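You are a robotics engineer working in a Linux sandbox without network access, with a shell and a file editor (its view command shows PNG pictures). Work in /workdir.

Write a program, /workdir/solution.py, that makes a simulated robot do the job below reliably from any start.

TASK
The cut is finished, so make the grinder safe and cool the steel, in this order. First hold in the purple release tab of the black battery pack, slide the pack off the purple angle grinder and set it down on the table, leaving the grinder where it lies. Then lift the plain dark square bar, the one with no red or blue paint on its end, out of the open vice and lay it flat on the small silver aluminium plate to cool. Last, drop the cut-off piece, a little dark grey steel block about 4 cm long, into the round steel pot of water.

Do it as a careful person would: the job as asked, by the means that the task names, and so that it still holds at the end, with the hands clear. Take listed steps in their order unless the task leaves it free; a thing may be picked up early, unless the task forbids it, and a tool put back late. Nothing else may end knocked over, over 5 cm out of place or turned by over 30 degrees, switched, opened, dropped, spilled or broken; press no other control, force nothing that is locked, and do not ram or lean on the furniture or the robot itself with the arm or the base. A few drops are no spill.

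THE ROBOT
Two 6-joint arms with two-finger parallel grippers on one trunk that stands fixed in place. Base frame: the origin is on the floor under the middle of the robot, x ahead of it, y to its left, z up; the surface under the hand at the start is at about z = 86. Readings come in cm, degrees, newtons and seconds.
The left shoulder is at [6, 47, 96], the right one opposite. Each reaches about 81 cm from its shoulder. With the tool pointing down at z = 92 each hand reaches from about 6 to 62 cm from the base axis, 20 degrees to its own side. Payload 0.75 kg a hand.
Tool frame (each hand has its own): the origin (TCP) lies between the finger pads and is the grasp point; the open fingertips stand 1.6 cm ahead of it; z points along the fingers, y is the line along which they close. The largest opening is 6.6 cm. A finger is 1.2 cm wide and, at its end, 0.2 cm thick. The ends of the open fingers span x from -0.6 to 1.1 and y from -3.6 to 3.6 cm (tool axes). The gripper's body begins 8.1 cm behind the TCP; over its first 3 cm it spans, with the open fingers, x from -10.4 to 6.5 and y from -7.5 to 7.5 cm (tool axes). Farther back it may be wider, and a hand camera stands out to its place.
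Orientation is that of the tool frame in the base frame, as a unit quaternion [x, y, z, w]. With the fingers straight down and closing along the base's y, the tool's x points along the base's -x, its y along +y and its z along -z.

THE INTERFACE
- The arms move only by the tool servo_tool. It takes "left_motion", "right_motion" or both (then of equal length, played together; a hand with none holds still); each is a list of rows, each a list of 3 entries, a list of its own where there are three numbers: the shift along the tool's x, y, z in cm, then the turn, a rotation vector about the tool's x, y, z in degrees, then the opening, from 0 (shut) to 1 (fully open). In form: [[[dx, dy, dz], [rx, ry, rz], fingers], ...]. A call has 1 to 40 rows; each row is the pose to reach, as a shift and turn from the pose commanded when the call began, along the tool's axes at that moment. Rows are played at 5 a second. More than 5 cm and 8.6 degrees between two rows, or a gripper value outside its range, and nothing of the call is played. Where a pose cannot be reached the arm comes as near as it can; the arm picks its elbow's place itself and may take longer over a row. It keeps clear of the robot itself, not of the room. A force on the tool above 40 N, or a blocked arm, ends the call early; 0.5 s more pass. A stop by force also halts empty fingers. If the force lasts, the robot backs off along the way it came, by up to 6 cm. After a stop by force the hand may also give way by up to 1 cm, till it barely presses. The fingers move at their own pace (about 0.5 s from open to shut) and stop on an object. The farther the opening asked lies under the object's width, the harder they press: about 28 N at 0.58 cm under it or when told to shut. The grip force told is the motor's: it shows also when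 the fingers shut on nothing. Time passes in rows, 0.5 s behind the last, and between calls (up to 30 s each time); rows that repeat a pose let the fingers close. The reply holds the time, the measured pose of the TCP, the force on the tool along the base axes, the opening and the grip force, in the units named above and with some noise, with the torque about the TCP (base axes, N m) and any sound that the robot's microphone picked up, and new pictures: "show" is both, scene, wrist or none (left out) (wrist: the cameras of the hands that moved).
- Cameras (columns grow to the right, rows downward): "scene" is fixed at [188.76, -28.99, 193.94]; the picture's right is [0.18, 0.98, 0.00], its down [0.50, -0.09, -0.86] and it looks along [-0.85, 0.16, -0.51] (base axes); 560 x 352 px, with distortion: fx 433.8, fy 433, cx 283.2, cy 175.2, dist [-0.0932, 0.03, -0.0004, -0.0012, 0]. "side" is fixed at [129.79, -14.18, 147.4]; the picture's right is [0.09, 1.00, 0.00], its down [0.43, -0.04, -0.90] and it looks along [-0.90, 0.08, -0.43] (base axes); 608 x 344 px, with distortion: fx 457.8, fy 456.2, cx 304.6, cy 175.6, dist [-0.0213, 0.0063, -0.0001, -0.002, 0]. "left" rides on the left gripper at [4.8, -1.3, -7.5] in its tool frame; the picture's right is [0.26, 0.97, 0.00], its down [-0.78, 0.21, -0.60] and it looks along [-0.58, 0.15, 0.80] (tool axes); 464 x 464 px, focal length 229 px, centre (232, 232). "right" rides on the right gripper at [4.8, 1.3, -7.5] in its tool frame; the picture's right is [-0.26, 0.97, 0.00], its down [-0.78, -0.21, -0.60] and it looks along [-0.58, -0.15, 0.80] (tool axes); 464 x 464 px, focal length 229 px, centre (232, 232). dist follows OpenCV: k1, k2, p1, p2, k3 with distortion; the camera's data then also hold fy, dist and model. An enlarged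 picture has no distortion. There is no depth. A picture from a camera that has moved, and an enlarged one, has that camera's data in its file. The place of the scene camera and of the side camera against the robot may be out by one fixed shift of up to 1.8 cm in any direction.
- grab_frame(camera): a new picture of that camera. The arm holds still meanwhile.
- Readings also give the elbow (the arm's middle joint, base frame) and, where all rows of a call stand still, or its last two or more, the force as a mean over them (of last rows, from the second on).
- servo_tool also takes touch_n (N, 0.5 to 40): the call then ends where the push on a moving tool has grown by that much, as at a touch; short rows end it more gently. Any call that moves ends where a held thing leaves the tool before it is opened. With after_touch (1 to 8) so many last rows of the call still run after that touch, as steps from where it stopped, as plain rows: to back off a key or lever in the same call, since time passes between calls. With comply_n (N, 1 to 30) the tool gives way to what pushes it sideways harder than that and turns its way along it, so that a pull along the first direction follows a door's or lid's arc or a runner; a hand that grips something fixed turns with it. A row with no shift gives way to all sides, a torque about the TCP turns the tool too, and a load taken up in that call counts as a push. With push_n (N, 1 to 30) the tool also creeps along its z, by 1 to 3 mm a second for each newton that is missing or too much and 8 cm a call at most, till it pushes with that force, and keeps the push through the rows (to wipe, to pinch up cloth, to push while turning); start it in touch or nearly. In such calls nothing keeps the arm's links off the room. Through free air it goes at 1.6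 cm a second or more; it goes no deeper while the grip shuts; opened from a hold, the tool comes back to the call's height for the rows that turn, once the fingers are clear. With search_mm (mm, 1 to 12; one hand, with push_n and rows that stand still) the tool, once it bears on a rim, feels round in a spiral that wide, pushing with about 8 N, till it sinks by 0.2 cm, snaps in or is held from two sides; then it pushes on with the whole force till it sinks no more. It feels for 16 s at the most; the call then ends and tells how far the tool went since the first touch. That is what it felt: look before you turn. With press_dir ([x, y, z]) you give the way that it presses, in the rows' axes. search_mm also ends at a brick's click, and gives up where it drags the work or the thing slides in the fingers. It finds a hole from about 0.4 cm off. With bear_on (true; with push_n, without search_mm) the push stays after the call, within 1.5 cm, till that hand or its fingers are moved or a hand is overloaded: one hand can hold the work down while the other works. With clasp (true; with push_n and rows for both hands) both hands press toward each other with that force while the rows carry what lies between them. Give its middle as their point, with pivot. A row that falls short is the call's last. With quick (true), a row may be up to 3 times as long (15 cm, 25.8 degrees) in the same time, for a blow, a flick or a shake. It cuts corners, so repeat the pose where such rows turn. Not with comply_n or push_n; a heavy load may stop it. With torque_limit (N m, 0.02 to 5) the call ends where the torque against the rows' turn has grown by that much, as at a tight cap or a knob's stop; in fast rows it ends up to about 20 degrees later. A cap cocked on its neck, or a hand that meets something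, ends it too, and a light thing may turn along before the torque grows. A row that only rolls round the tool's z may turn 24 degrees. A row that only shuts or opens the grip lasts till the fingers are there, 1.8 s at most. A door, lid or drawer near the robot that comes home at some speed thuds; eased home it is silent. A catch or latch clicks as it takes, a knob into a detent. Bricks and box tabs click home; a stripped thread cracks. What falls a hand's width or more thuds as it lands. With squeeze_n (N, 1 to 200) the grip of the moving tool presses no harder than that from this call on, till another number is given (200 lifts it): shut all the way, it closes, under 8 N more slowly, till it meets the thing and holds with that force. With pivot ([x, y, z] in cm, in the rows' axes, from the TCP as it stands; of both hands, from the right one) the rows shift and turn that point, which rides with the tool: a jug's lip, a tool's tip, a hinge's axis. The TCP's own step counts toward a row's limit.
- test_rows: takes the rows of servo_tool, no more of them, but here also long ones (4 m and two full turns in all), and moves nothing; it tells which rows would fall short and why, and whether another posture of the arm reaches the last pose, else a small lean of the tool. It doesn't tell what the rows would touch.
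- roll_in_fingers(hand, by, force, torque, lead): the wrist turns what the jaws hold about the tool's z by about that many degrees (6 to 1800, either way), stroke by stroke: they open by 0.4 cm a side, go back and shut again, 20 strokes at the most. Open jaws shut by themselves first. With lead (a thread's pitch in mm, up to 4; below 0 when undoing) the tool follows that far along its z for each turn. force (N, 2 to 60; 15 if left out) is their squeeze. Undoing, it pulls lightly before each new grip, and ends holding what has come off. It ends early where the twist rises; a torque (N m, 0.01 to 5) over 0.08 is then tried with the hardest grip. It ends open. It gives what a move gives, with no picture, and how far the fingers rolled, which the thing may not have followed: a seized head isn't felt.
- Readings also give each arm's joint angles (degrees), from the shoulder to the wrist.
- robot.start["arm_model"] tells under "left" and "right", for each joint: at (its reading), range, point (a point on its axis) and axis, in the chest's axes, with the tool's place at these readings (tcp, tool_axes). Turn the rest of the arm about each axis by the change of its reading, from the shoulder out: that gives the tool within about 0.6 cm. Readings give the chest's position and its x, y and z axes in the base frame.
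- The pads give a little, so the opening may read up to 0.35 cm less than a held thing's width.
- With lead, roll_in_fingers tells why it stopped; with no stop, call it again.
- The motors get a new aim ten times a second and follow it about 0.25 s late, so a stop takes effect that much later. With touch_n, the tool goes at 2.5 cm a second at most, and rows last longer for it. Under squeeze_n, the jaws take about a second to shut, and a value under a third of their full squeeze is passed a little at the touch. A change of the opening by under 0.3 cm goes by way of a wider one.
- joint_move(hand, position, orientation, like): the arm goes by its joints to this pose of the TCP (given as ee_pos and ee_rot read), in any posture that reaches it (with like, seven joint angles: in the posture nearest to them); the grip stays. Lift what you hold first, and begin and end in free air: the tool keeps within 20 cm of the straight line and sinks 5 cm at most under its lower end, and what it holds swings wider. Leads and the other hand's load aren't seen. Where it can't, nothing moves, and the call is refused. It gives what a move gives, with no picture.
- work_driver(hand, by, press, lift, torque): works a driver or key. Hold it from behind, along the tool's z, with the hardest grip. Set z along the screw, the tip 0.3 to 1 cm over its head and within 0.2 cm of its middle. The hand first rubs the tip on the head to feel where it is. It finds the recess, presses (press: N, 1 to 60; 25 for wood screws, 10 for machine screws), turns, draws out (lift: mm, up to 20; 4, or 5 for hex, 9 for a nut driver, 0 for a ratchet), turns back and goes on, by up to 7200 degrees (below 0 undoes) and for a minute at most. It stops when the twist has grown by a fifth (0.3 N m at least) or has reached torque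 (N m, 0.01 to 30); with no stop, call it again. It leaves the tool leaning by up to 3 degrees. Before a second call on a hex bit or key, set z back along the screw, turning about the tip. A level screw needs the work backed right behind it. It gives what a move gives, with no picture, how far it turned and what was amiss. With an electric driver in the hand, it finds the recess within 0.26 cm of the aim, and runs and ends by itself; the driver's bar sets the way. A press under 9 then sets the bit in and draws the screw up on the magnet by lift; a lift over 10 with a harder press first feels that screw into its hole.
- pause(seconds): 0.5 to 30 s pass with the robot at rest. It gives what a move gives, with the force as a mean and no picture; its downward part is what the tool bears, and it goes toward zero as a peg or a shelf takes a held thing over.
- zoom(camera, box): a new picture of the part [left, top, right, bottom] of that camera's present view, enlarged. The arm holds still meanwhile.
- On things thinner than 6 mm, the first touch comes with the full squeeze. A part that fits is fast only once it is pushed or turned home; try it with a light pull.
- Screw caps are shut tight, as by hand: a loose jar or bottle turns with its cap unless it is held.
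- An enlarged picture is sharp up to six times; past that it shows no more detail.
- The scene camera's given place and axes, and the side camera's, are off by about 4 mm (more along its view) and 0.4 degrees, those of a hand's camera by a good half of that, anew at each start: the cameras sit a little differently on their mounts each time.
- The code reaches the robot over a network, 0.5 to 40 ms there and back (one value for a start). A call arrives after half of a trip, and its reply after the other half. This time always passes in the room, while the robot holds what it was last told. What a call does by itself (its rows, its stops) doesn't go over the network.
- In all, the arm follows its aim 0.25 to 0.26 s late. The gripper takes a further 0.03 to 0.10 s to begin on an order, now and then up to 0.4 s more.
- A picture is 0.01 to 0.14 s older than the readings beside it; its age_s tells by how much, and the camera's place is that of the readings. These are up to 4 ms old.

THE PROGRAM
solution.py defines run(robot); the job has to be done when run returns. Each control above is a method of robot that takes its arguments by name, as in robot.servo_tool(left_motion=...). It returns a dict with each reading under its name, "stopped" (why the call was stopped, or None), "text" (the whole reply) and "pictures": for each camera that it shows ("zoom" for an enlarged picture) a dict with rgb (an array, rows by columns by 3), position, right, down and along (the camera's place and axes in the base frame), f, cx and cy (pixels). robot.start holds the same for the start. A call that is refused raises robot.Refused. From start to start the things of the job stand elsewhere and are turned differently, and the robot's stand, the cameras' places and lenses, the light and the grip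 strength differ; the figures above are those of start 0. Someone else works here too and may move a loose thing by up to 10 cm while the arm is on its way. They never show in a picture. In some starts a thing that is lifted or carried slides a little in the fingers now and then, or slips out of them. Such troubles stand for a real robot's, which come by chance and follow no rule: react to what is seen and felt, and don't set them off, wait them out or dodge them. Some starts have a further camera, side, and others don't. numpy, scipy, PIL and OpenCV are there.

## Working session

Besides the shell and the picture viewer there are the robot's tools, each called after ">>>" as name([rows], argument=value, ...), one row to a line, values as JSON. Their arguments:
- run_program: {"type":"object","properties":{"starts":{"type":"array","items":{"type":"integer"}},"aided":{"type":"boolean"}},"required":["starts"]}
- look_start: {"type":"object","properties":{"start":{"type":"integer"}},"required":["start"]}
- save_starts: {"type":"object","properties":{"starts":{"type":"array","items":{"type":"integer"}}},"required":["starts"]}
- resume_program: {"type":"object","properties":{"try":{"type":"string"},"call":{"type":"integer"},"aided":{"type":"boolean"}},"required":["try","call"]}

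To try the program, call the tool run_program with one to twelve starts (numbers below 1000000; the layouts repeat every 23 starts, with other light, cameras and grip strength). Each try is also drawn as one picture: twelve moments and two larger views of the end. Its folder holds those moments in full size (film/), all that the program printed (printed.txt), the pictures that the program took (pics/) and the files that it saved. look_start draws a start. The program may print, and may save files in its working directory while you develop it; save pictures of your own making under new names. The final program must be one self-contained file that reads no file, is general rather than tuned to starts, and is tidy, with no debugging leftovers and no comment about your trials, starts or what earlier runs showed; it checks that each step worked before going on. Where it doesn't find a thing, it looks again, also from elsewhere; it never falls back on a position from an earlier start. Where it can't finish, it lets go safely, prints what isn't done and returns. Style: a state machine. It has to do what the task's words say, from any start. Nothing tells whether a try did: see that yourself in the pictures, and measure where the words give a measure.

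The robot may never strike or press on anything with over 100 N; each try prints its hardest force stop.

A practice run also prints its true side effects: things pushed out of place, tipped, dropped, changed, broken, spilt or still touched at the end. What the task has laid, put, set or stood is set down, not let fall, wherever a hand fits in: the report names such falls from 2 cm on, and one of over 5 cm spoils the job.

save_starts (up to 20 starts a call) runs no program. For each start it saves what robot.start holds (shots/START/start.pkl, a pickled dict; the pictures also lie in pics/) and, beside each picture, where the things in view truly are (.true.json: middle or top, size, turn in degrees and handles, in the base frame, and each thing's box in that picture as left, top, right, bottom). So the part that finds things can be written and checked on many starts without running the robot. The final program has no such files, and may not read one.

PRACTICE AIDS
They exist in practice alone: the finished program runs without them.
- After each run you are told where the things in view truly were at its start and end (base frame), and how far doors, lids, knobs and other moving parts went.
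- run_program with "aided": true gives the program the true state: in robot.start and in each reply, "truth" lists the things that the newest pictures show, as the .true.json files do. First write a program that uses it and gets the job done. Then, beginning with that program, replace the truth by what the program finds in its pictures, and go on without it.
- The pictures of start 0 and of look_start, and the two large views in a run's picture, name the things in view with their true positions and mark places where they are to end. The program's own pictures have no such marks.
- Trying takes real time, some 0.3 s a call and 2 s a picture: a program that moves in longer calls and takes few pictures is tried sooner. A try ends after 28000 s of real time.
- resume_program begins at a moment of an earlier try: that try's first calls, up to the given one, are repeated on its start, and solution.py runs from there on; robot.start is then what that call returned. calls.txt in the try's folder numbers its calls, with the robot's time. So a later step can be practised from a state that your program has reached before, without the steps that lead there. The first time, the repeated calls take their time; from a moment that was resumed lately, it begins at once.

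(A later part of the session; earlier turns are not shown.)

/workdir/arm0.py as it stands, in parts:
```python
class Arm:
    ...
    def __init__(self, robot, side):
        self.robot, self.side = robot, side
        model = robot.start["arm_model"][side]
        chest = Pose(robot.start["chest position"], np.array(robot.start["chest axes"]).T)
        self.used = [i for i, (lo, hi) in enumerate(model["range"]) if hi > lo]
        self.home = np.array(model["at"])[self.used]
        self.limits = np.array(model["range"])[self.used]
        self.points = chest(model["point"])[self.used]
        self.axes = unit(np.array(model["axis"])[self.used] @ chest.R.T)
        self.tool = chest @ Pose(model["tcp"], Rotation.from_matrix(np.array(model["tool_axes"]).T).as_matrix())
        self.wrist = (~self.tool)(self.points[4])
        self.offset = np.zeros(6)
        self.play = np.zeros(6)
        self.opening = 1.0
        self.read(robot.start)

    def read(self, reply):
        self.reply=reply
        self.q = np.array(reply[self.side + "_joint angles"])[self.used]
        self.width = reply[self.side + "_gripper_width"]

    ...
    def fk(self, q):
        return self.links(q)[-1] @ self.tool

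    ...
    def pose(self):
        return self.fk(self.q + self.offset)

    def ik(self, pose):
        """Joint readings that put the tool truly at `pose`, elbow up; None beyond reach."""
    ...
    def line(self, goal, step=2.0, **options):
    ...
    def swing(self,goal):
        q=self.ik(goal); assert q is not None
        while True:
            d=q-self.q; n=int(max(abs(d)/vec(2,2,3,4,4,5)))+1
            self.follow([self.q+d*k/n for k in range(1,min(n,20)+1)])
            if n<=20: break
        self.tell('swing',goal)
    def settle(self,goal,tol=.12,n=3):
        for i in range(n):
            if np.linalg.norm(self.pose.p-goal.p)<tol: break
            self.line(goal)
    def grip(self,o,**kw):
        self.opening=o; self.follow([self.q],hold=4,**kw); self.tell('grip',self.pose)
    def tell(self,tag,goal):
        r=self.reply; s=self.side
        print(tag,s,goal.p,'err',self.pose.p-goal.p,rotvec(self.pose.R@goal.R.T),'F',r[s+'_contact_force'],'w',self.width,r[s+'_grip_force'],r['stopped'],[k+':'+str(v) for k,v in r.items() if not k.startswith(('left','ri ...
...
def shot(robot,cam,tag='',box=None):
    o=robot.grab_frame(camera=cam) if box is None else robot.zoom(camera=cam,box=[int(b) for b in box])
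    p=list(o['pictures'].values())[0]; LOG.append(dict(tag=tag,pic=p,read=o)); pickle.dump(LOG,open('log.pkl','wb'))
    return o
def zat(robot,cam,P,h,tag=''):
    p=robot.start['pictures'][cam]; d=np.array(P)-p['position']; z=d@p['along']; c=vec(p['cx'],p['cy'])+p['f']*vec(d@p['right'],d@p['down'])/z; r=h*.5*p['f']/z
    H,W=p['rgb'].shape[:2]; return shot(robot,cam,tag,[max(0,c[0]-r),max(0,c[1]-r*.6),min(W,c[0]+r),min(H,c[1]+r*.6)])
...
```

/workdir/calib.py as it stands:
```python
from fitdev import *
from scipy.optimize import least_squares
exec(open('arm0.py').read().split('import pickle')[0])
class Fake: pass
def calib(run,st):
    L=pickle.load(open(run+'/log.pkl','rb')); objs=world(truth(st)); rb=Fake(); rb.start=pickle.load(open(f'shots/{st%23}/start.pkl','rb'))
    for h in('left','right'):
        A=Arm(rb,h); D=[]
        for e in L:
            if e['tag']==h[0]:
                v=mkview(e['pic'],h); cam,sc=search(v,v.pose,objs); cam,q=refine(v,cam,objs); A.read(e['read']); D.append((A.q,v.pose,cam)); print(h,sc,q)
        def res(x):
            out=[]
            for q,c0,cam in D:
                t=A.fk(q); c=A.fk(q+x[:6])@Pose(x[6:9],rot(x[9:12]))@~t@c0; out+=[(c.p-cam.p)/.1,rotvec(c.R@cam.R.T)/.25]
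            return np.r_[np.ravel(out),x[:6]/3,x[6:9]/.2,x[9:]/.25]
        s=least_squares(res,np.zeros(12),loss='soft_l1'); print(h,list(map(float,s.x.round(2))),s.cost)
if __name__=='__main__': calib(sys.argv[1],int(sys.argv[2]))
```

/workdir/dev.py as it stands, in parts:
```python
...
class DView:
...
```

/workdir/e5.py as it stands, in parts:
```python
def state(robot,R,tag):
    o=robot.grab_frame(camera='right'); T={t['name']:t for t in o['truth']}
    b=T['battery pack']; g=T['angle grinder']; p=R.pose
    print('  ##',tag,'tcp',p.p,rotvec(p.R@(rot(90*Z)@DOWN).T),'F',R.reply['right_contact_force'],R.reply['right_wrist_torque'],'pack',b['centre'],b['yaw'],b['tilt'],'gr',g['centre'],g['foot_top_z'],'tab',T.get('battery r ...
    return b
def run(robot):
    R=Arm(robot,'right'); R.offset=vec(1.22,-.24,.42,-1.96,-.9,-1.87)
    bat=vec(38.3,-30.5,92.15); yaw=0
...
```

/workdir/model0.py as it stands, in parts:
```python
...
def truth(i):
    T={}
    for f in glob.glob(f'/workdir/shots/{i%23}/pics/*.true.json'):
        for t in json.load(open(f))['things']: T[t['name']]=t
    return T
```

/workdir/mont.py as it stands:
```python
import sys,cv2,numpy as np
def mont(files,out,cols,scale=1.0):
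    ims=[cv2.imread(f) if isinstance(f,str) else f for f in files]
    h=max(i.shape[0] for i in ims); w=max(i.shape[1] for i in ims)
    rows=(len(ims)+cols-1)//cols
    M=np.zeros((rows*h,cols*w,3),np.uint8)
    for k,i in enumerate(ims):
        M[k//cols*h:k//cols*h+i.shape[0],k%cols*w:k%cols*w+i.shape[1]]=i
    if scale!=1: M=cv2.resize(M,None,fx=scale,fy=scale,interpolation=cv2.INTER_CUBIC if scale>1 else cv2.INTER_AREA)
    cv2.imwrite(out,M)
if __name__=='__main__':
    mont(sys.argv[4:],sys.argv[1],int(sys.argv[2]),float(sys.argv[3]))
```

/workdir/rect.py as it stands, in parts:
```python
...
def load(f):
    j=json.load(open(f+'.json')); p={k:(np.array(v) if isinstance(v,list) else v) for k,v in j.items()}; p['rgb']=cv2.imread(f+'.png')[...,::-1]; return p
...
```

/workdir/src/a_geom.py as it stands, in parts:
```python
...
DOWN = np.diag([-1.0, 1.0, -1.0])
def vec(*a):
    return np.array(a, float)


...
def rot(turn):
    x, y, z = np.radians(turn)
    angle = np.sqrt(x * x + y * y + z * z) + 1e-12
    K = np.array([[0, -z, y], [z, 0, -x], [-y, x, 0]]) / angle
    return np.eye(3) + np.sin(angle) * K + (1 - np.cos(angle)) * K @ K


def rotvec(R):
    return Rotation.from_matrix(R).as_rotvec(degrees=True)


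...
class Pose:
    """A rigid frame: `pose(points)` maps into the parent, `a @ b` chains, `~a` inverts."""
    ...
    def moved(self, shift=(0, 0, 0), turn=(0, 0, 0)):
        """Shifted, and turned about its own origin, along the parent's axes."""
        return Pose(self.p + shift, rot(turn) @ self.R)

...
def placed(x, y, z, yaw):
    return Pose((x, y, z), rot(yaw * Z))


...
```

View /workdir/start0/pics/000_side.png

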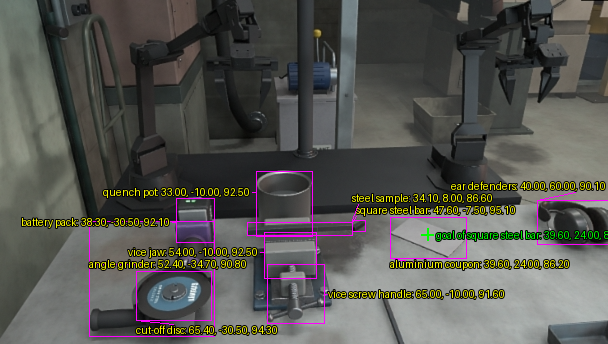

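```bash
cd /workdir && python3 -c "
from dev import *
exec(open('model0.py').read())
T=truth(0)
for k,v in T.items():
    if any(n in k for n in ('batt','grind','disc','switch')): print(json.dumps(v))
"; ls runs/007_start0 runs/007_start0/pics | head -60; cat showlog.py; cat runs/007_start0/printed.txt | cut -c1-220 | head -60
```

```text
{"name": "angle grinder", "centre": [52.4, -34.7, 90.8], "size": [33.0, 21.0, 9.6], "yaw": 0.0, "tilt": 0, "foot_top_z": [86.0, 95.6]}
{"name": "battery release tab", "centre": [35.5, -30.5, 96.2], "handles": [[35.2, -30.5, 96.5]], "moves": "turns", "axis": [0.0, 1.0, 0.0], "pivot": [35.6, -30.5, 95.0], "now": -0.0, "shut_open": [0.0, 14.0]}
{"name": "battery pack", "centre": [38.3, -30.5, 92.1], "size": [5.2, 7.2, 10.5], "yaw": 0.0, "tilt": 0, "foot_top_z": [86.9, 97.4]}
{"name": "cut-off disc", "centre": [65.4, -30.5, 94.3], "moves": "turns", "axis": [0.0, 0.0, 1.0], "pivot": [65.4, -30.5, 94.4], "now": 0.0, "shut_open": [0.0, 360.0]}
runs/007_start0:
calls.txt
film
film.png
log.pkl
pics
printed.txt
solution.py

runs/007_start0/pics:
000_left.json
000_left.png
000_right.json
000_right.png
000_scene.json
000_scene.png
000_side.json
000_side.png
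005_right.json
005_right.png
011_right.json
011_right.png
013_right.json
013_right.png
015_zoom.json
015_zoom.png
018_zoom.json
018_zoom.png
020_zoom.json
020_zoom.png
022_zoom.json
022_zoom.png
025_zoom.json
025_zoom.png
027_zoom.json
027_zoom.png
029_zoom.json
029_zoom.png
030_right.json
030_right.png
033_zoom.json
033_zoom.png
038_scene.json
038_scene.png
040_scene.json
040_scene.png
042_scene.json
042_scene.png
044_scene.json
044_scene.png
047_right.json
047_right.png
import sys,pickle,cv2,numpy as np
from mont import mont
L=pickle.load(open(sys.argv[1]+'/log.pkl','rb'))
tags=sys.argv[2].split(',')
ims=[]
for i,e in enumerate(L):
    if e['tag'] in tags or str(i) in tags:
        im=np.ascontiguousarray(e['pic']['rgb'][...,::-1]); cv2.putText(im,f"{i} {e['tag']}",(5,18),0,.6,(0,255,255),2); ims.append(im)
mont(ims,'v/a.png',int(sys.argv[3]),float(sys.argv[4]) if len(sys.argv)>4 else 1)
swing right [ 38.02 -30.5  106.5 ] err [0.11 0.05 0.1 ] [-0.04 -0.18  0.03] F [15.0, 8.8, 8.5] w 6.61 0.0 None []
line right [ 38.02 -30.5   99.5 ] err [-0.06  0.   -0.05] [-0.08  0.13  0.25] F [1.7, 1.6, 7.3] w 6.61 0.1 None []
line right [ 38.02 -30.5   96.5 ] err [ 0.1  -0.12 -0.13] [ 0.13  0.13 -0.11] F [2.9, 2.7, 7.3] w 6.61 0.1 None []
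line right [ 38.02 -30.5   96.5 ] err [ 0.15 -0.14 -0.13] [-0.08 -0.09 -0.21] F [3.2, 0.2, -7.1] w 6.61 0.1 None []
line right [ 38.02 -30.5   96.5 ] err [-0.12  0.15 -0.06] [-0.17  0.09 -0.11] F [3.4, 0.3, -8.9] w 6.61 0.1 None []
line right [ 38.02 -30.5   96.5 ] err [-0.    0.11  0.05] [ 0.22 -0.04 -0.11] F [5.9, 3.2, -3.1] w 6.61 0.0 None []
grip right [ 38.13 -30.45  96.55] err [0. 0. 0.] [0. 0. 0.] F [8.8, 3.9, -1.0] w 5.32 27.6 None ['heard:click']
     angle grinder [52.4, -34.7, 90.8] 0.0 0 None
     battery release tab [35.7, -30.5, 96.2] None None 12.3
     battery pack [38.2, -30.5, 92.1] 0.0 0 None
line right [ 38.02 -30.5   97.5 ] err [-0.06 -0.18 -0.69] [-0.48  0.27  0.34] F [-0.4, -2.4, -21.7] w 5.31 27.9 None []
     angle grinder [52.2, -34.9, 90.9] 1.0 0 None
     battery release tab [35.6, -30.8, 96.4] None None 12.8
     battery pack [38.1, -30.8, 92.4] 1.0 0 None
line right [ 38.02 -30.5   98.5 ] err [-0.29 -0.15 -0.67] [-0.77  1.69  0.23] F [-0.3, -3.3, -25.7] w 5.32 28.1 None []
     angle grinder [51.8, -34.8, 91.4] 0.0 2 None
     battery release tab [35.4, -30.7, 97.5] None None 11.9
     battery pack [37.7, -30.7, 93.4] 0.0 2 None
line right [ 38.02 -30.5  100.5 ] err [-0.08 -0.04 -0.68] [-0.73  1.6   0.13] F [6.0, 1.5, -28.1] w 5.4 27.9 None []
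     angle grinder [51.6, -34.8, 92.3] 0.0 6 None
     battery release tab [35.5, -30.6, 99.5] None None 8.4
     battery pack [37.7, -30.6, 95.2] 0.0 6 None
line right [ 38.02 -30.5  102.5 ] err [0.02 0.03 0.22] [-0.08 -0.31 -0.13] F [5.0, 0.1, -25.9] w 5.54 27.4 None []
     angle grinder [51.0, -34.7, 93.6] 0.0 12 None
     battery release tab [35.5, -30.5, 102.3] None None 1.9
     battery pack [37.4, -30.5, 97.8] 0.0 12 None
     grinder switch [52.9, -34.0, 92.0] None None 0.0
line right [ 38.02 -30.5  103.5 ] err [ 0.12 -0.02  0.39] [ 0.1  -0.45 -0.15] F [5.6, 2.6, -26.9] w 5.55 28.1 None []
     angle grinder [50.8, -34.7, 94.2] 0.0 14 None
     battery release tab [35.7, -30.5, 103.4] None None -0.0
     battery pack [37.4, -30.5, 98.9] 0.0 14 None
     grinder switch [52.6, -34.0, 92.5] None None 0.0
line right [ 38.02 -30.5  104.5 ] err [0.12 0.02 0.12] [ 0.14 -0.31 -0.16] F [2.9, -0.3, -25.1] w 5.55 28.5 None []
     angle grinder [50.5, -34.7, 94.5] 0.0 15 None
     battery release tab [35.6, -30.5, 104.2] None None -0.0
     battery pack [37.2, -30.5, 99.6] 0.0 15 None
     grinder switch [52.3, -33.9, 92.7] None None 0.0
line right [ 38.02 -30.5  105.5 ] err [-0.09  0.06  0.2 ] [ 0.28 -0.13  0.04] F [2.4, 1.1, -25.1] w 5.22 28.2 None []
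     angle grinder [50.2, -34.7, 94.9] 0.0 17 None
     battery release tab [35.6, -30.4, 105.0] None None -0.0
     battery pack [37.1, -30.4, 100.3] 0.0 17 None
     grinder switch [51.9, -33.9, 93.1] None None 0.0
line right [ 35.02 -30.5  105.5 ] err [0.04 0.07 0.45] [ 0.18 -0.75 -0.16] F [22.5, 10.0, -6.9] w 5.23 28.1 None []
     angle grinder [47.2, -34.7, 95.0] 0.0 18 None
     battery release tab [32.8, -30.4, 105.2] None None -0.0
     battery pack [34.2, -30.4, 100.5] 0.0 18 None
     grinder switch [49.0, -33.9, 93.2] None None 0.0
line right [ 35.02 -42.5  105.5 ] err [-0.22  0.53  0.66] [ 1.75 -1.11  2.8 ] F [18.3, 7.1, -6.0] w 5.22 27.9 None []
line right [ 35.02 -42.5   97.5 ] err [-0.16 -0.06  1.28] [ 0.75 -1.84 -0.38] F [-1.5, 2.4, 12.6] w 4.85 22.9 None ['heard:click']
line right [ 35.02 -42.5   96.5 ] err [0.2  0.13 1.59] [ 0.71 -2.75 -0.14] F [-10.0, 2.1, 36.5] w 4.92 25.6 None []
     battery pack [35.4, -42.3, 92.1] 6.0 0 None
line right [ 35.02 -42.5   96.  ] err [0.19 0.13 2.15] [ 0.72 -2.85 -0.14] F [2.8, 0.6, 5.6] w 4.92 24.9 stopped in row 2 (right hand): the force on the tool passed its limit at 40 N (the readings are from after the stop
     battery pack [35.5, -42.3, 92.1] 6.0 0 None
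line right [ 35.02 -42.5   95.5 ] err [0.19 0.13 2.6 ] [ 0.74 -3.05  0.26] F [3.6, 0.4, 5.7] w 4.92 25.8 stopped in row 8 (right hand): the force on the tool passed its limit at 42 N (the readings are from after the stop
     battery pack [35.5, -42.3, 92.1] 6.0 0 None
line right [ 35.02 -42.5   95.  ] err [0.18 0.11 3.05] [ 0.6  -3.38  0.43] F [2.6, 0.6, 7.1] w 4.88 24.7 stopped in row 8 (right hand): the force on the tool passed its limit at 40 N (the readings are from after the stop
     battery pack [35.5, -42.3, 92.1] 6.0 0 None
grip right [ 35.25 -42.41  98.11] err [0. 0. 0.] [0. 0. 0.] F [-7.0, -1.0, -3.0] w 6.59 0.1 None ['stops so far:3, the hardest at 42 N']
line right [ 35.02 -42.5  104.5 ] err [ 0.08 -0.06  0.4 ] [ 0.21 -0.8  -0.16] F [-12.7, -2.0, -9.3] w 6.59 0.2 None ['stops so far:3, the hardest at 42 N']
     angle grinder [50.0, -44.9, 90.8] 6.0 0 None
```

```bash
cd /workdir && python3 - <<'E'
import re
s=open('calib.py').read()
s=s.replace("A.read(e['read']); D.append((A.q,v.pose,cam))","A.read(rb.start); m=~A.fk(A.q)@DView(rb.start['pictures'][h]).pose; qq=e.get(h) if h in e else A.ik(v.pose@~m); D.append((qq,v.pose,cam))")
open('calib.py','w').write(s)
s=open('arm0.py').read()
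open('arm0.py','w').write(s)
E
python3 calib.py runs/010_start20 20; cat runs/010_start20/printed.txt | cut -c1-200; python3 showlog.py runs/010_start20 g 2 1
```

```text
left 0.6480612217400508 0.7312586632189573
left 0.6678850213761454 0.7443494428970405
left 0.5884422902699917 0.6805487182954437
left 0.65773034164143 0.7361779562329376
left 0.6198399047790865 0.7135697935276522
left [-0.28, -0.19, 0.15, 1.02, -0.39, -0.63, -0.04, 0.07, 0.03, 0.11, 0.03, 0.0] 5.403359575623723
right 0.6559936034289147 0.7672555999861611
right 0.706826955862042 0.8227004343506972
right 0.7001328844458452 0.7885619881675673
right 0.7396950429573731 0.837071123751065
right 0.7242259967525614 0.7882699103591225
right [-2.16, -0.05, -0.36, 4.38, 0.92, -1.59, 0.11, -0.09, -0.06, 0.06, -0.0, -0.01] 38.27492822719819
swing right [ 30. -20. 112.] err [ 0.2   0.13 -0.24] [0.11 0.52 0.25] F [-8.9, -11.8, -9.4] w 6.58 0.0 None []
swing right [ 35. -12. 110.] err [ 0.09  0.23 -0.42] [-0.26  0.09 -0.27] F [-14.1, -17.8, -13.9] w 6.58 0.0 None []
swing right [ 38. -15. 106.] err [-0.05  0.22 -0.48] [-0.31  0.5   0.36] F [15.8, 17.3, 8.7] w 6.58 0.1 None []
swing right [ 38. -15. 106.] err [-0.09  0.16  0.02] [ 0.17 -0.08 -0.04] F [2.1, 1.0, -4.9] w 6.58 0.0 None []
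swing right [ 30. -47. 115.] err [-0.32 -0.01  0.39] [ 0.1  -0.94 -0.32] F [11.5, 1.8, 8.1] w 6.58 0.1 None []
swing left [ 30.  14. 112.] err [ 0.08 -0.07 -0.19] [0.03 0.09 0.02] F [10.9, -18.2, 11.4] w 6.59 0.0 None []
swing left [ 36.  20. 108.] err [0.04 0.05 0.02] [-0.08 -0.39  0.16] F [13.5, -13.7, 8.3] w 6.59 0.0 None []
swing left [ 47.6  12.  106. ] err [-0.   -0.02 -0.33] [0.44 0.16 0.15] F [-16.9, 8.4, -4.4] w 6.59 0.0 None []
swing left [ 40.  -2. 110.] err [ 0.07 -0.02 -0.34] [ 0.04  0.39 -0.26] F [10.6, -13.7, 3.9] w 6.59 0.1 None []
swing left [ 40.  -2. 110.] err [0.03 0.07 0.08] [ 0.24 -0.52 -0.09] F [4.1, -3.9, -3.9] w 6.59 0.0 None []
```

View /workdir/v/a.png

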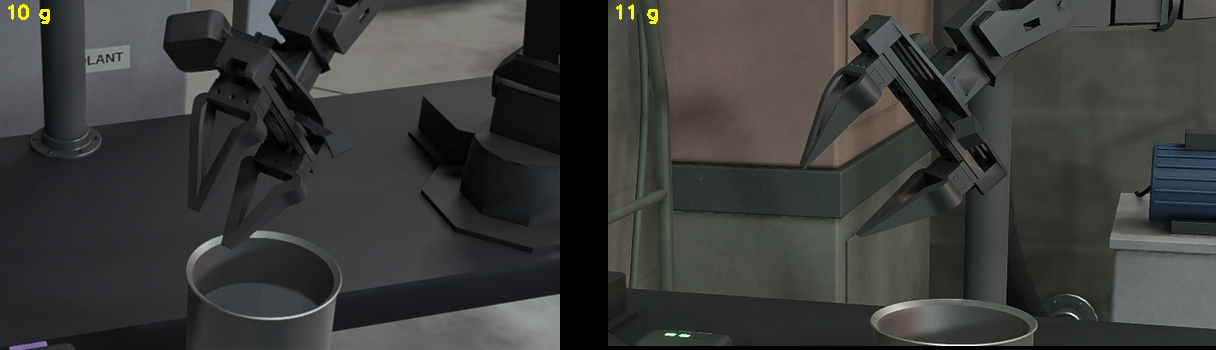

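```bash
cd /workdir && cat runs/008_start0/solution.py | tail -22; grep -E "##|grip" runs/008_start0/printed.txt | cut -c1-240; python3 - <<'E'
import pickle
for r in ['003_start11','004_start0','005_start0','006_start2','007_start0']:
    try:
        L=pickle.load(open(f'runs/{r}/log.pkl','rb')); print(r,[(i,e['tag']) for i,e in enumerate(L)])
    except Exception as e: print(r,e)
E
```

```text
    p=robot.start['pictures'][cam]; d=np.array(P)-p['position']; z=d@p['along']; c=vec(p['cx'],p['cy'])+p['f']*vec(d@p['right'],d@p['down'])/z; r=h*.5*p['f']/z
    H,W=p['rgb'].shape[:2]; return shot(robot,cam,tag,[max(0,c[0]-r),max(0,c[1]-r*.6),min(W,c[0]+r),min(H,c[1]+r*.6)])
def tr(o,*names):
    for t in o.get('truth',[]):
        if any(n in t['name'] for n in names): print('    ',t['name'],t['centre'],t.get('yaw'),t.get('tilt'),t.get('now'))
def state(robot):
    o=robot.grab_frame(camera='right'); T={t['name']:t for t in o['truth']}
    b=T['battery pack']; g=T['angle grinder']
    print('      pack',b['centre'],b['yaw'],b['tilt'],'grinder',g['centre'],g['foot_top_z'],g['tilt'],'tab',T.get('battery release tab',{}).get('now'))
    return b
def run(robot):
    R=Arm(robot,'right'); R.offset=vec(1.22,-.24,.42,-1.96,-.9,-1.87)
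    bat=vec(38.3,-30.5,92.15); yaw=0
    R.swing(Pose(bat+[0,0,12],rot(90*Z)@DOWN))
    for dz,lean,dx in((5.0,0,-.28),(5.5,0,-.28),(4.8,8,-.3),(4.6,-8,-.2),(4.1,0,-.28)):
        print('=== trial',dz,lean)
        G=placed(*bat,yaw)@Pose([dx,0,dz],rot(lean*Y)@rot(90*Z)@DOWN)
        U=G@Pose((0,0,-3))
        R.line(U); R.settle(U); R.line(G,step=.7); R.settle(G,.15,2)
        R.grip(0); state(robot)
        R.line(G.moved((0,0,1.5)),step=.3); state(robot)
        R.line(G.moved((0,0,.2)),step=.3); R.grip(1); R.line(U); b=state(robot); bat=vec(*b['centre'][:2],92.15); yaw=b['yaw']
grip right [ 38.06 -30.55  97.09] err [0. 0. 0.] [0. 0. 0.] F [2.2, 0.4, -7.7] w 5.29 28.4 None ['heard:click']
grip right [ 37.92 -30.49  98.07] err [0. 0. 0.] [0. 0. 0.] F [6.0, 3.3, -3.5] w 6.6 0.0 None []
grip right [ 37.66 -30.41  97.53] err [0. 0. 0.] [0. 0. 0.] F [1.2, -1.6, 7.8] w 5.3 27.5 None ['heard:click']
grip right [ 37.54 -30.36  98.53] err [0. 0. 0.] [0. 0. 0.] F [4.7, 3.1, -2.7] w 6.61 0.1 None []
grip right [ 37.5  -30.33  96.86] err [0. 0. 0.] [0. 0. 0.] F [4.6, 0.4, 7.3] w 5.44 28.4 None ['heard:click']
grip right [ 37.17 -30.19  97.98] err [0. 0. 0.] [0. 0. 0.] F [12.3, 5.2, 1.4] w 6.59 0.0 None []
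grip right [ 36.84 -30.36  96.82] err [0. 0. 0.] [0. 0. 0.] F [13.6, 7.1, -0.4] w 5.47 27.9 None []
grip right [ 37.05 -30.22  97.06] err [0. 0. 0.] [0. 0. 0.] F [-1.9, -1.4, -0.3] w 6.57 0.1 None []
grip right [ 36.73 -30.1   96.23] err [0. 0. 0.] [0. 0. 0.] F [-0.4, -1.9, -6.7] w 5.3 28.1 None ['heard:click']
grip right [ 36.84 -29.9   97.12] err [0. 0. 0.] [0. 0. 0.] F [8.1, 3.0, -0.9] w 6.58 0.0 None []
003_start11 [Errno 2] No such file or directory: 'runs/003_start11/log.pkl'
004_start0 [(0, ''), (1, ''), (2, ''), (3, ''), (4, ''), (5, ''), (6, ''), (7, ''), (8, '')]
005_start0 [(0, 'start'), (1, 'start'), (2, 'start'), (3, 'start'), (4, 'r'), (5, 'rz'), (6, 'r'), (7, 'rz'), (8, 'r'), (9, 'rz'), (10, 'r'), (11, 'rz'), (12, 'r'), (13, 'rz'), (14, 'r'), (15, 'rz'), (16, 'r'), (17, 'rz'), (18, 'r'), (19, 'l'), (20, 'l'), (21, 'l'), (22, 'lz'), (23, 'l'), (24, 'lz'), (25, 'l'), (26, 'lz'), (27, 'l'), (28, 'lz'), (29, 'l'), (30, 'lz'), (31, 'l'), (32, 'lz'), (33, 'l'), (34, 'l'), (35, 'lz'), (36, 'l'), (37, 'lz'), (38, 'grip'), (39, 'grip')]
006_start2 tuple indices must be integers or slices, not str
007_start0 [(0, 'pre'), (1, 'at'), (2, 'shut'), (3, 'up1'), (4, 'up2'), (5, 'up4'), (6, 'up6'), (7, 'up7'), (8, 'up8'), (9, 'up9'), (10, 'held'), (11, 'back'), (12, ''), (13, ''), (14, ''), (15, ''), (16, 'end')]
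```

```bash
cd /workdir && grep -E "===|pack" runs/008_start0/printed.txt | cut -c1-240; python3 showlog.py runs/005_start0 0,1,2,3,5,7,9,11,13,15,17 4 0.9
```

```text
=== trial 5.0 0
      pack [38.2, -30.5, 92.2] 0.0 0 grinder [52.3, -34.7, 90.8] [86.0, 95.6] 0 tab 14.0
      pack [37.8, -30.6, 92.8] 0.0 1 grinder [51.9, -34.8, 91.1] [86.0, 96.3] 1 tab 14.0
      pack [37.9, -30.4, 92.1] 0.0 0 grinder [52.0, -34.7, 90.8] [86.0, 95.6] 0 tab -0.0
=== trial 5.5 0
      pack [37.8, -30.4, 92.1] 0.0 0 grinder [51.9, -34.7, 90.8] [86.0, 95.6] 0 tab 14.0
      pack [37.4, -30.5, 92.9] 0.0 1 grinder [51.5, -34.8, 91.2] [85.9, 96.4] 1 tab 14.0
      pack [37.6, -30.3, 92.1] -1.0 0 grinder [51.6, -34.6, 90.8] [86.0, 95.6] 0 tab -0.0
=== trial 4.8 8
      pack [37.4, -30.3, 92.1] 0.0 0 grinder [51.5, -34.7, 90.8] [86.0, 95.6] 0 tab 14.0
      pack [37.2, -30.3, 92.8] -1.0 1 grinder [51.2, -34.7, 91.1] [86.0, 96.3] 1 tab 14.0
      pack [37.1, -30.3, 92.1] -1.0 0 grinder [51.2, -34.6, 90.8] [86.0, 95.6] 0 tab -0.0
=== trial 4.6 -8
      pack [37.1, -30.3, 92.1] -1.0 0 grinder [51.2, -34.6, 90.8] [86.0, 95.6] 0 tab 4.9
      pack [36.7, -30.4, 92.6] -1.0 1 grinder [50.7, -34.7, 91.0] [86.0, 96.1] 1 tab 5.9
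      pack [37.0, -30.0, 92.1] -1.0 0 grinder [51.0, -34.6, 90.8] [86.0, 95.6] 0 tab -0.0
=== trial 4.1 0
      pack [36.9, -30.1, 92.2] -1.0 0 grinder [50.9, -34.6, 90.8] [86.0, 95.6] 0 tab 11.3
      pack [36.6, -30.1, 92.8] -1.0 1 grinder [50.6, -34.6, 91.2] [86.0, 96.3] 1 tab 10.8
      pack [36.7, -29.9, 92.1] -2.0 0 grinder [50.7, -34.5, 90.8] [86.0, 95.6] 0 tab -0.0
```

View /workdir/v/a.png

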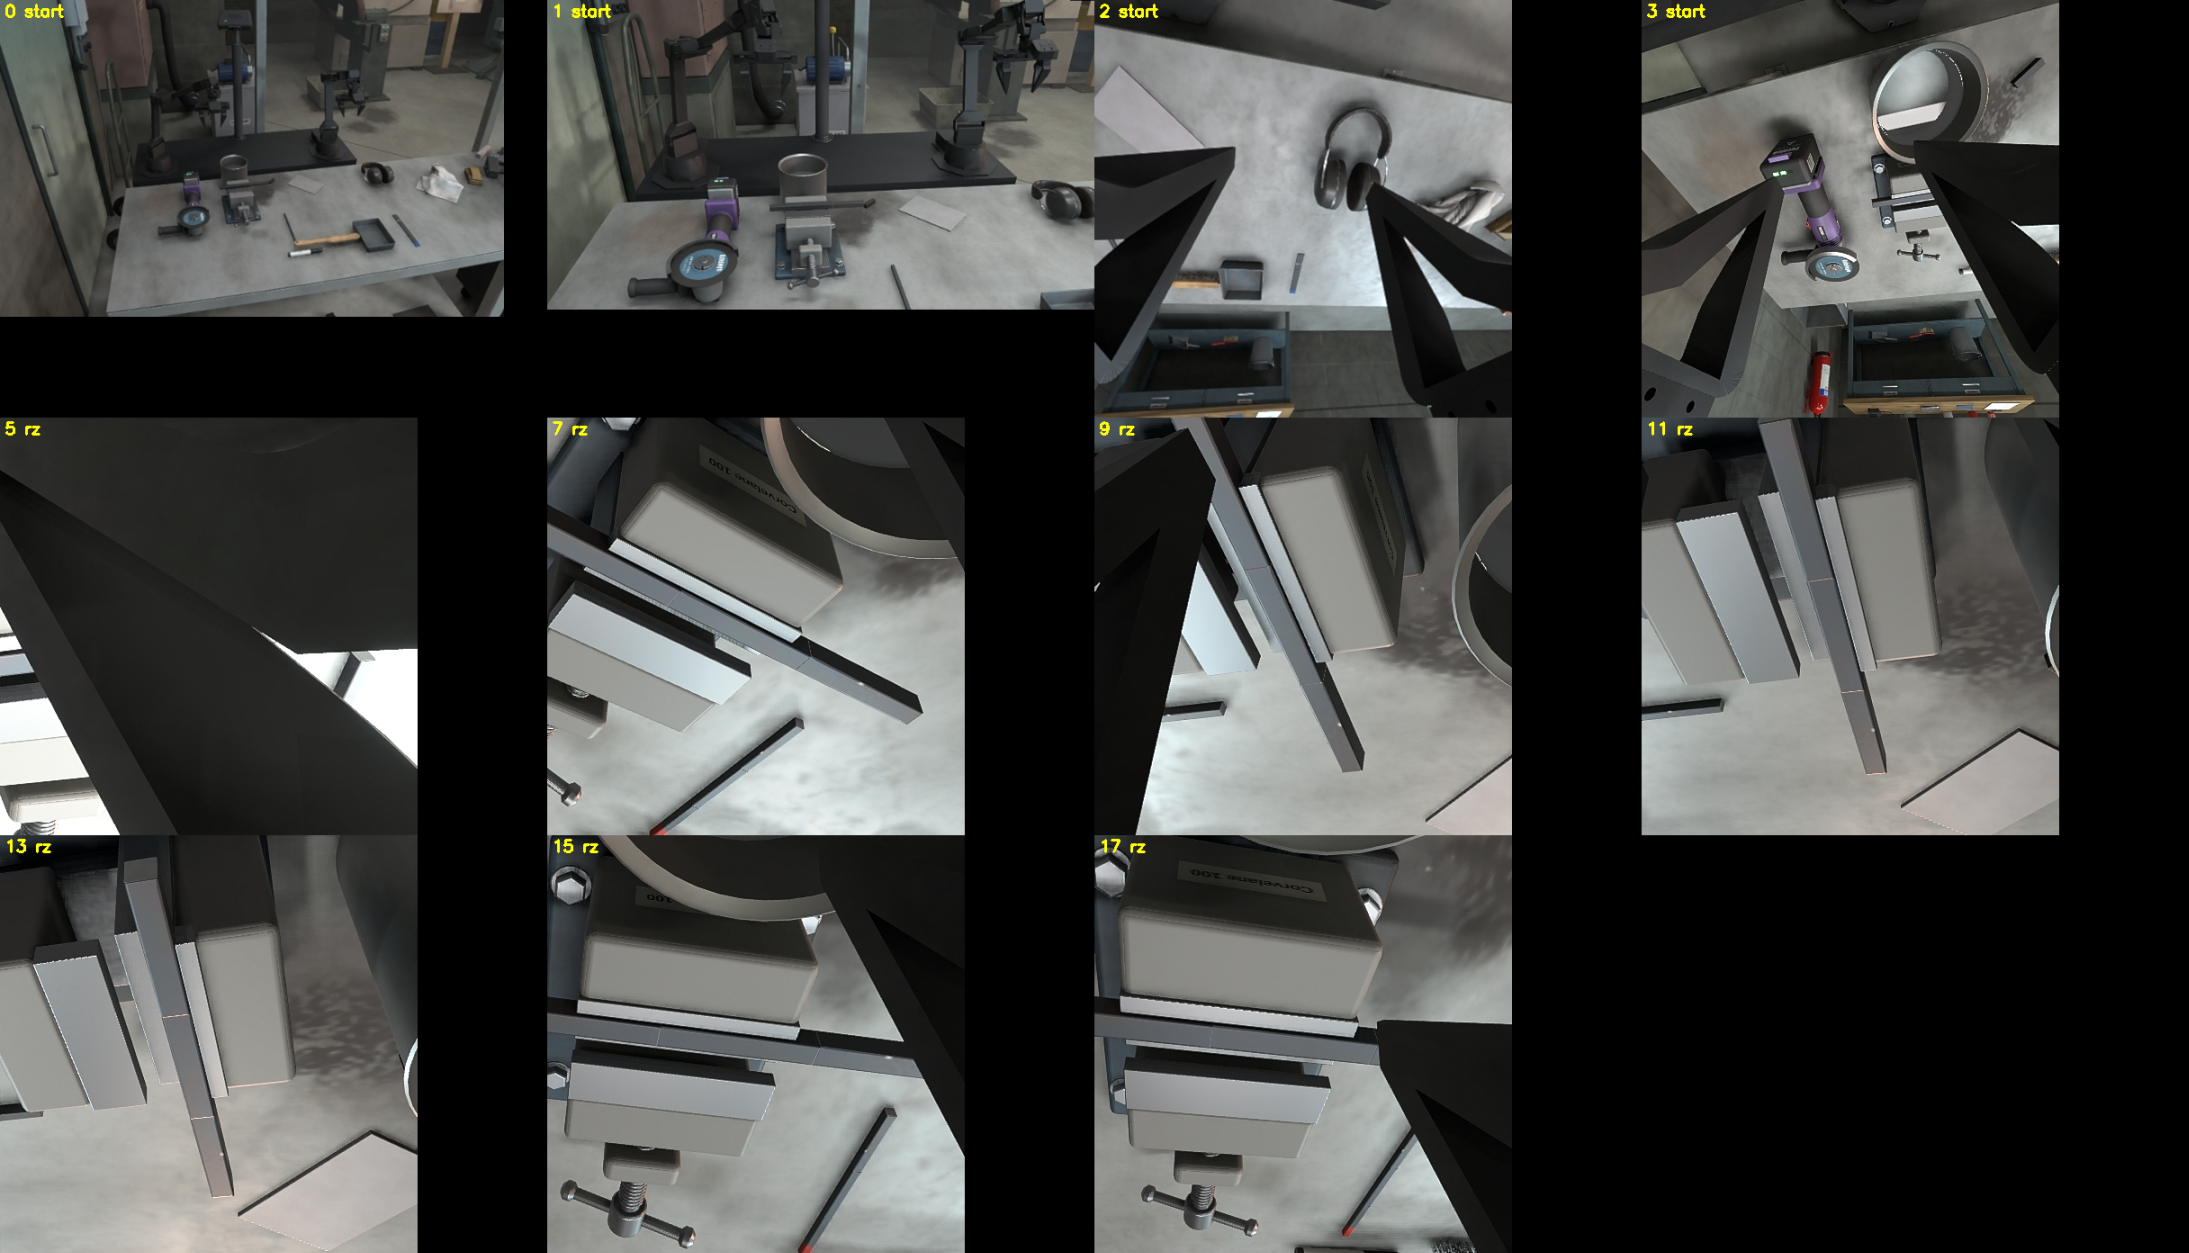

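```bash
cd /workdir && python3 - <<'E'
import pickle,cv2,numpy as np
from mont import mont
L=pickle.load(open('runs/004_start0/log.pkl','rb'))
ims=[np.ascontiguousarray(e['pic']['rgb'][...,::-1]) for e in L]
L=pickle.load(open('runs/007_start0/log.pkl','rb'))
ims+=[np.ascontiguousarray(L[i]['pic']['rgb'][...,::-1]) for i in (0,2,9)]
ims=[(255*(i/255.)**.6).astype('u1') for i in ims]
mont(ims,'v/a.png',4,1)
E
ls runs/003_start11/pics runs/006_start2/pics | head -80
```

```text
runs/003_start11/pics:
000_left.json
000_left.png
000_right.json
000_right.png
000_scene.json
000_scene.png
000_side.json
000_side.png
001_zoom.json
001_zoom.png
002_zoom.json
002_zoom.png
003_zoom.json
003_zoom.png
004_zoom.json
004_zoom.png
005_zoom.json
005_zoom.png
006_zoom.json
006_zoom.png
007_zoom.json
007_zoom.png
008_zoom.json
008_zoom.png
009_zoom.json
009_zoom.png

runs/006_start2/pics:
000_left.json
000_left.png
000_right.json
000_right.png
000_scene.json
000_scene.png
000_side.json
000_side.png
```

View /workdir/v/a.png

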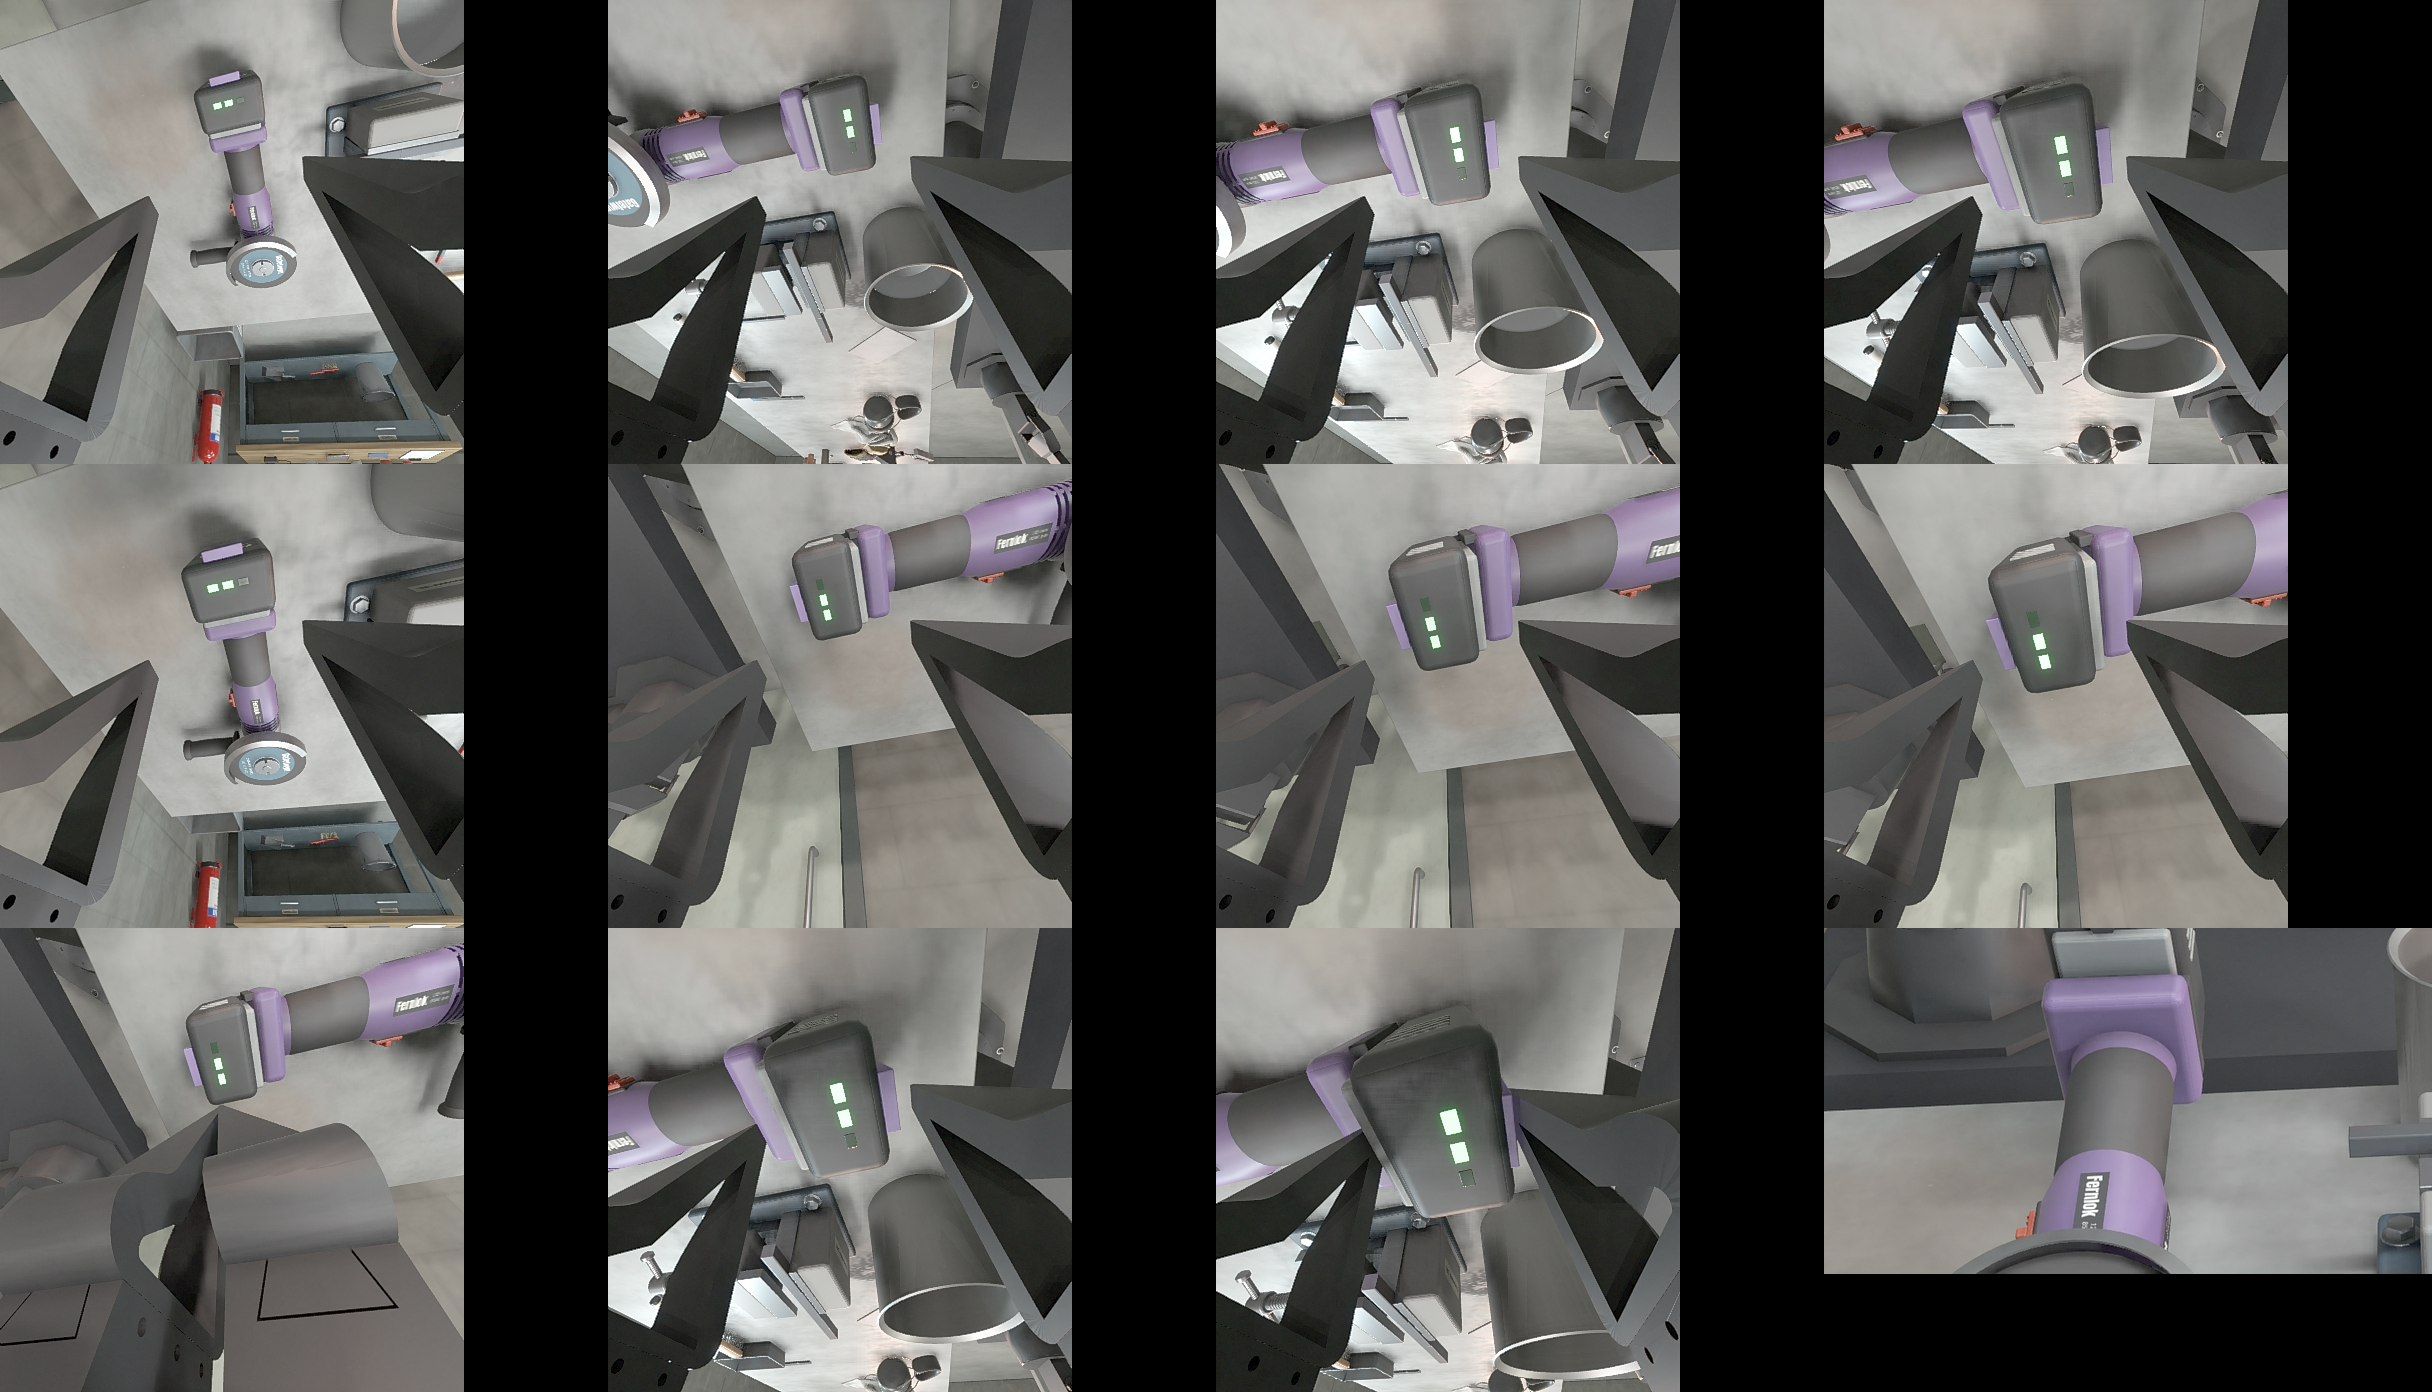

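```bash
cd /workdir && python3 - <<'E'
s=open('arm0.py').read()
s=s.replace("LOG.append(dict(tag=tag,pic=p,read=o))","LOG.append(dict(tag=tag,pic=p,read=o,**{k:a.q for k,a in ARMS.items()}))")
s=s.replace("        self.read(robot.start)\n","        self.read(robot.start); ARMS[side]=self\n")
s="ARMS={}\n"+s
s+='''
def state(robot,R,tag):
    o=robot.grab_frame(camera='right'); T={t['name']:t for t in o['truth']}
    b=T['battery pack']; g=T.get('angle grinder',dict(centre=0,foot_top_z=0)); p=R.pose
    print('  ##',tag,'tcp',p.p,rotvec(p.R@(rot(90*Z)@DOWN).T),'F',R.reply['right_contact_force'],'pack',b['centre'],b['yaw'],b['tilt'],'gr',g['centre'],g['foot_top_z'],'tab',T.get('battery release tab',{}).get('now'))
    return b
'''
open('arm0.py','w').write(s)
E
cat > e7.py <<'E'
def run(robot):
    R=Arm(robot,'right'); R.offset=vec(1.22,-.24,.42,-1.96,-.9,-1.87)
    bat=vec(38.3,-30.5,92.15); yaw=0
    R.swing(Pose([38,-42,112],rot(-90*Z)@DOWN))
    for P,Rm in [([40,-40,96],rot(35*X)@rot(-90*Z)@DOWN),([38,-42,93],rot(40*X)@rot(-90*Z)@DOWN),([38,-42,110],rot(-90*Z)@DOWN),([29,-36,106],DOWN@rot(0*Z))]:
        R.line(Pose(P,Rm)); o=shot(robot,'right','r'); p=o['pictures']['right']; d=bat+[2,0,-1]-p['position']; z=d@p['along']; c=232+p['f']*vec(d@p['right'],d@p['down'])/z; r=8*p['f']/z
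        shot(robot,'right','rz',np.clip([c[0]-r,c[1]-r,c[0]+r,c[1]+r],0,464))
    R.swing(Pose(bat+[0,0,12],rot(90*Z)@DOWN))
    G=placed(*bat,yaw)@Pose([-.28,0,5.0],rot(90*Z)@DOWN)
    U=G@Pose((0,0,-3))
    R.line(U); R.settle(U); R.line(G,step=.7); R.settle(G,.15,2)
    R.grip(0); state(robot,R,'shut')
    for h in(2,3,5):
        r=robot.servo_tool(right_motion=[[[0,0,-h],[0,0,0],0]]*2,quick=True); R.read(r); R.tell('jerk',G); state(robot,R,h); zat(robot,'side',bat+[5,0,4],30,'z')
        R.line(G.moved((0,0,.2)),step=.3); state(robot,R,'down')
    R.grip(1); R.line(U)
E
cat src/a_geom.py arm0.py e7.py > solution.py
```

```text
(no output)
```

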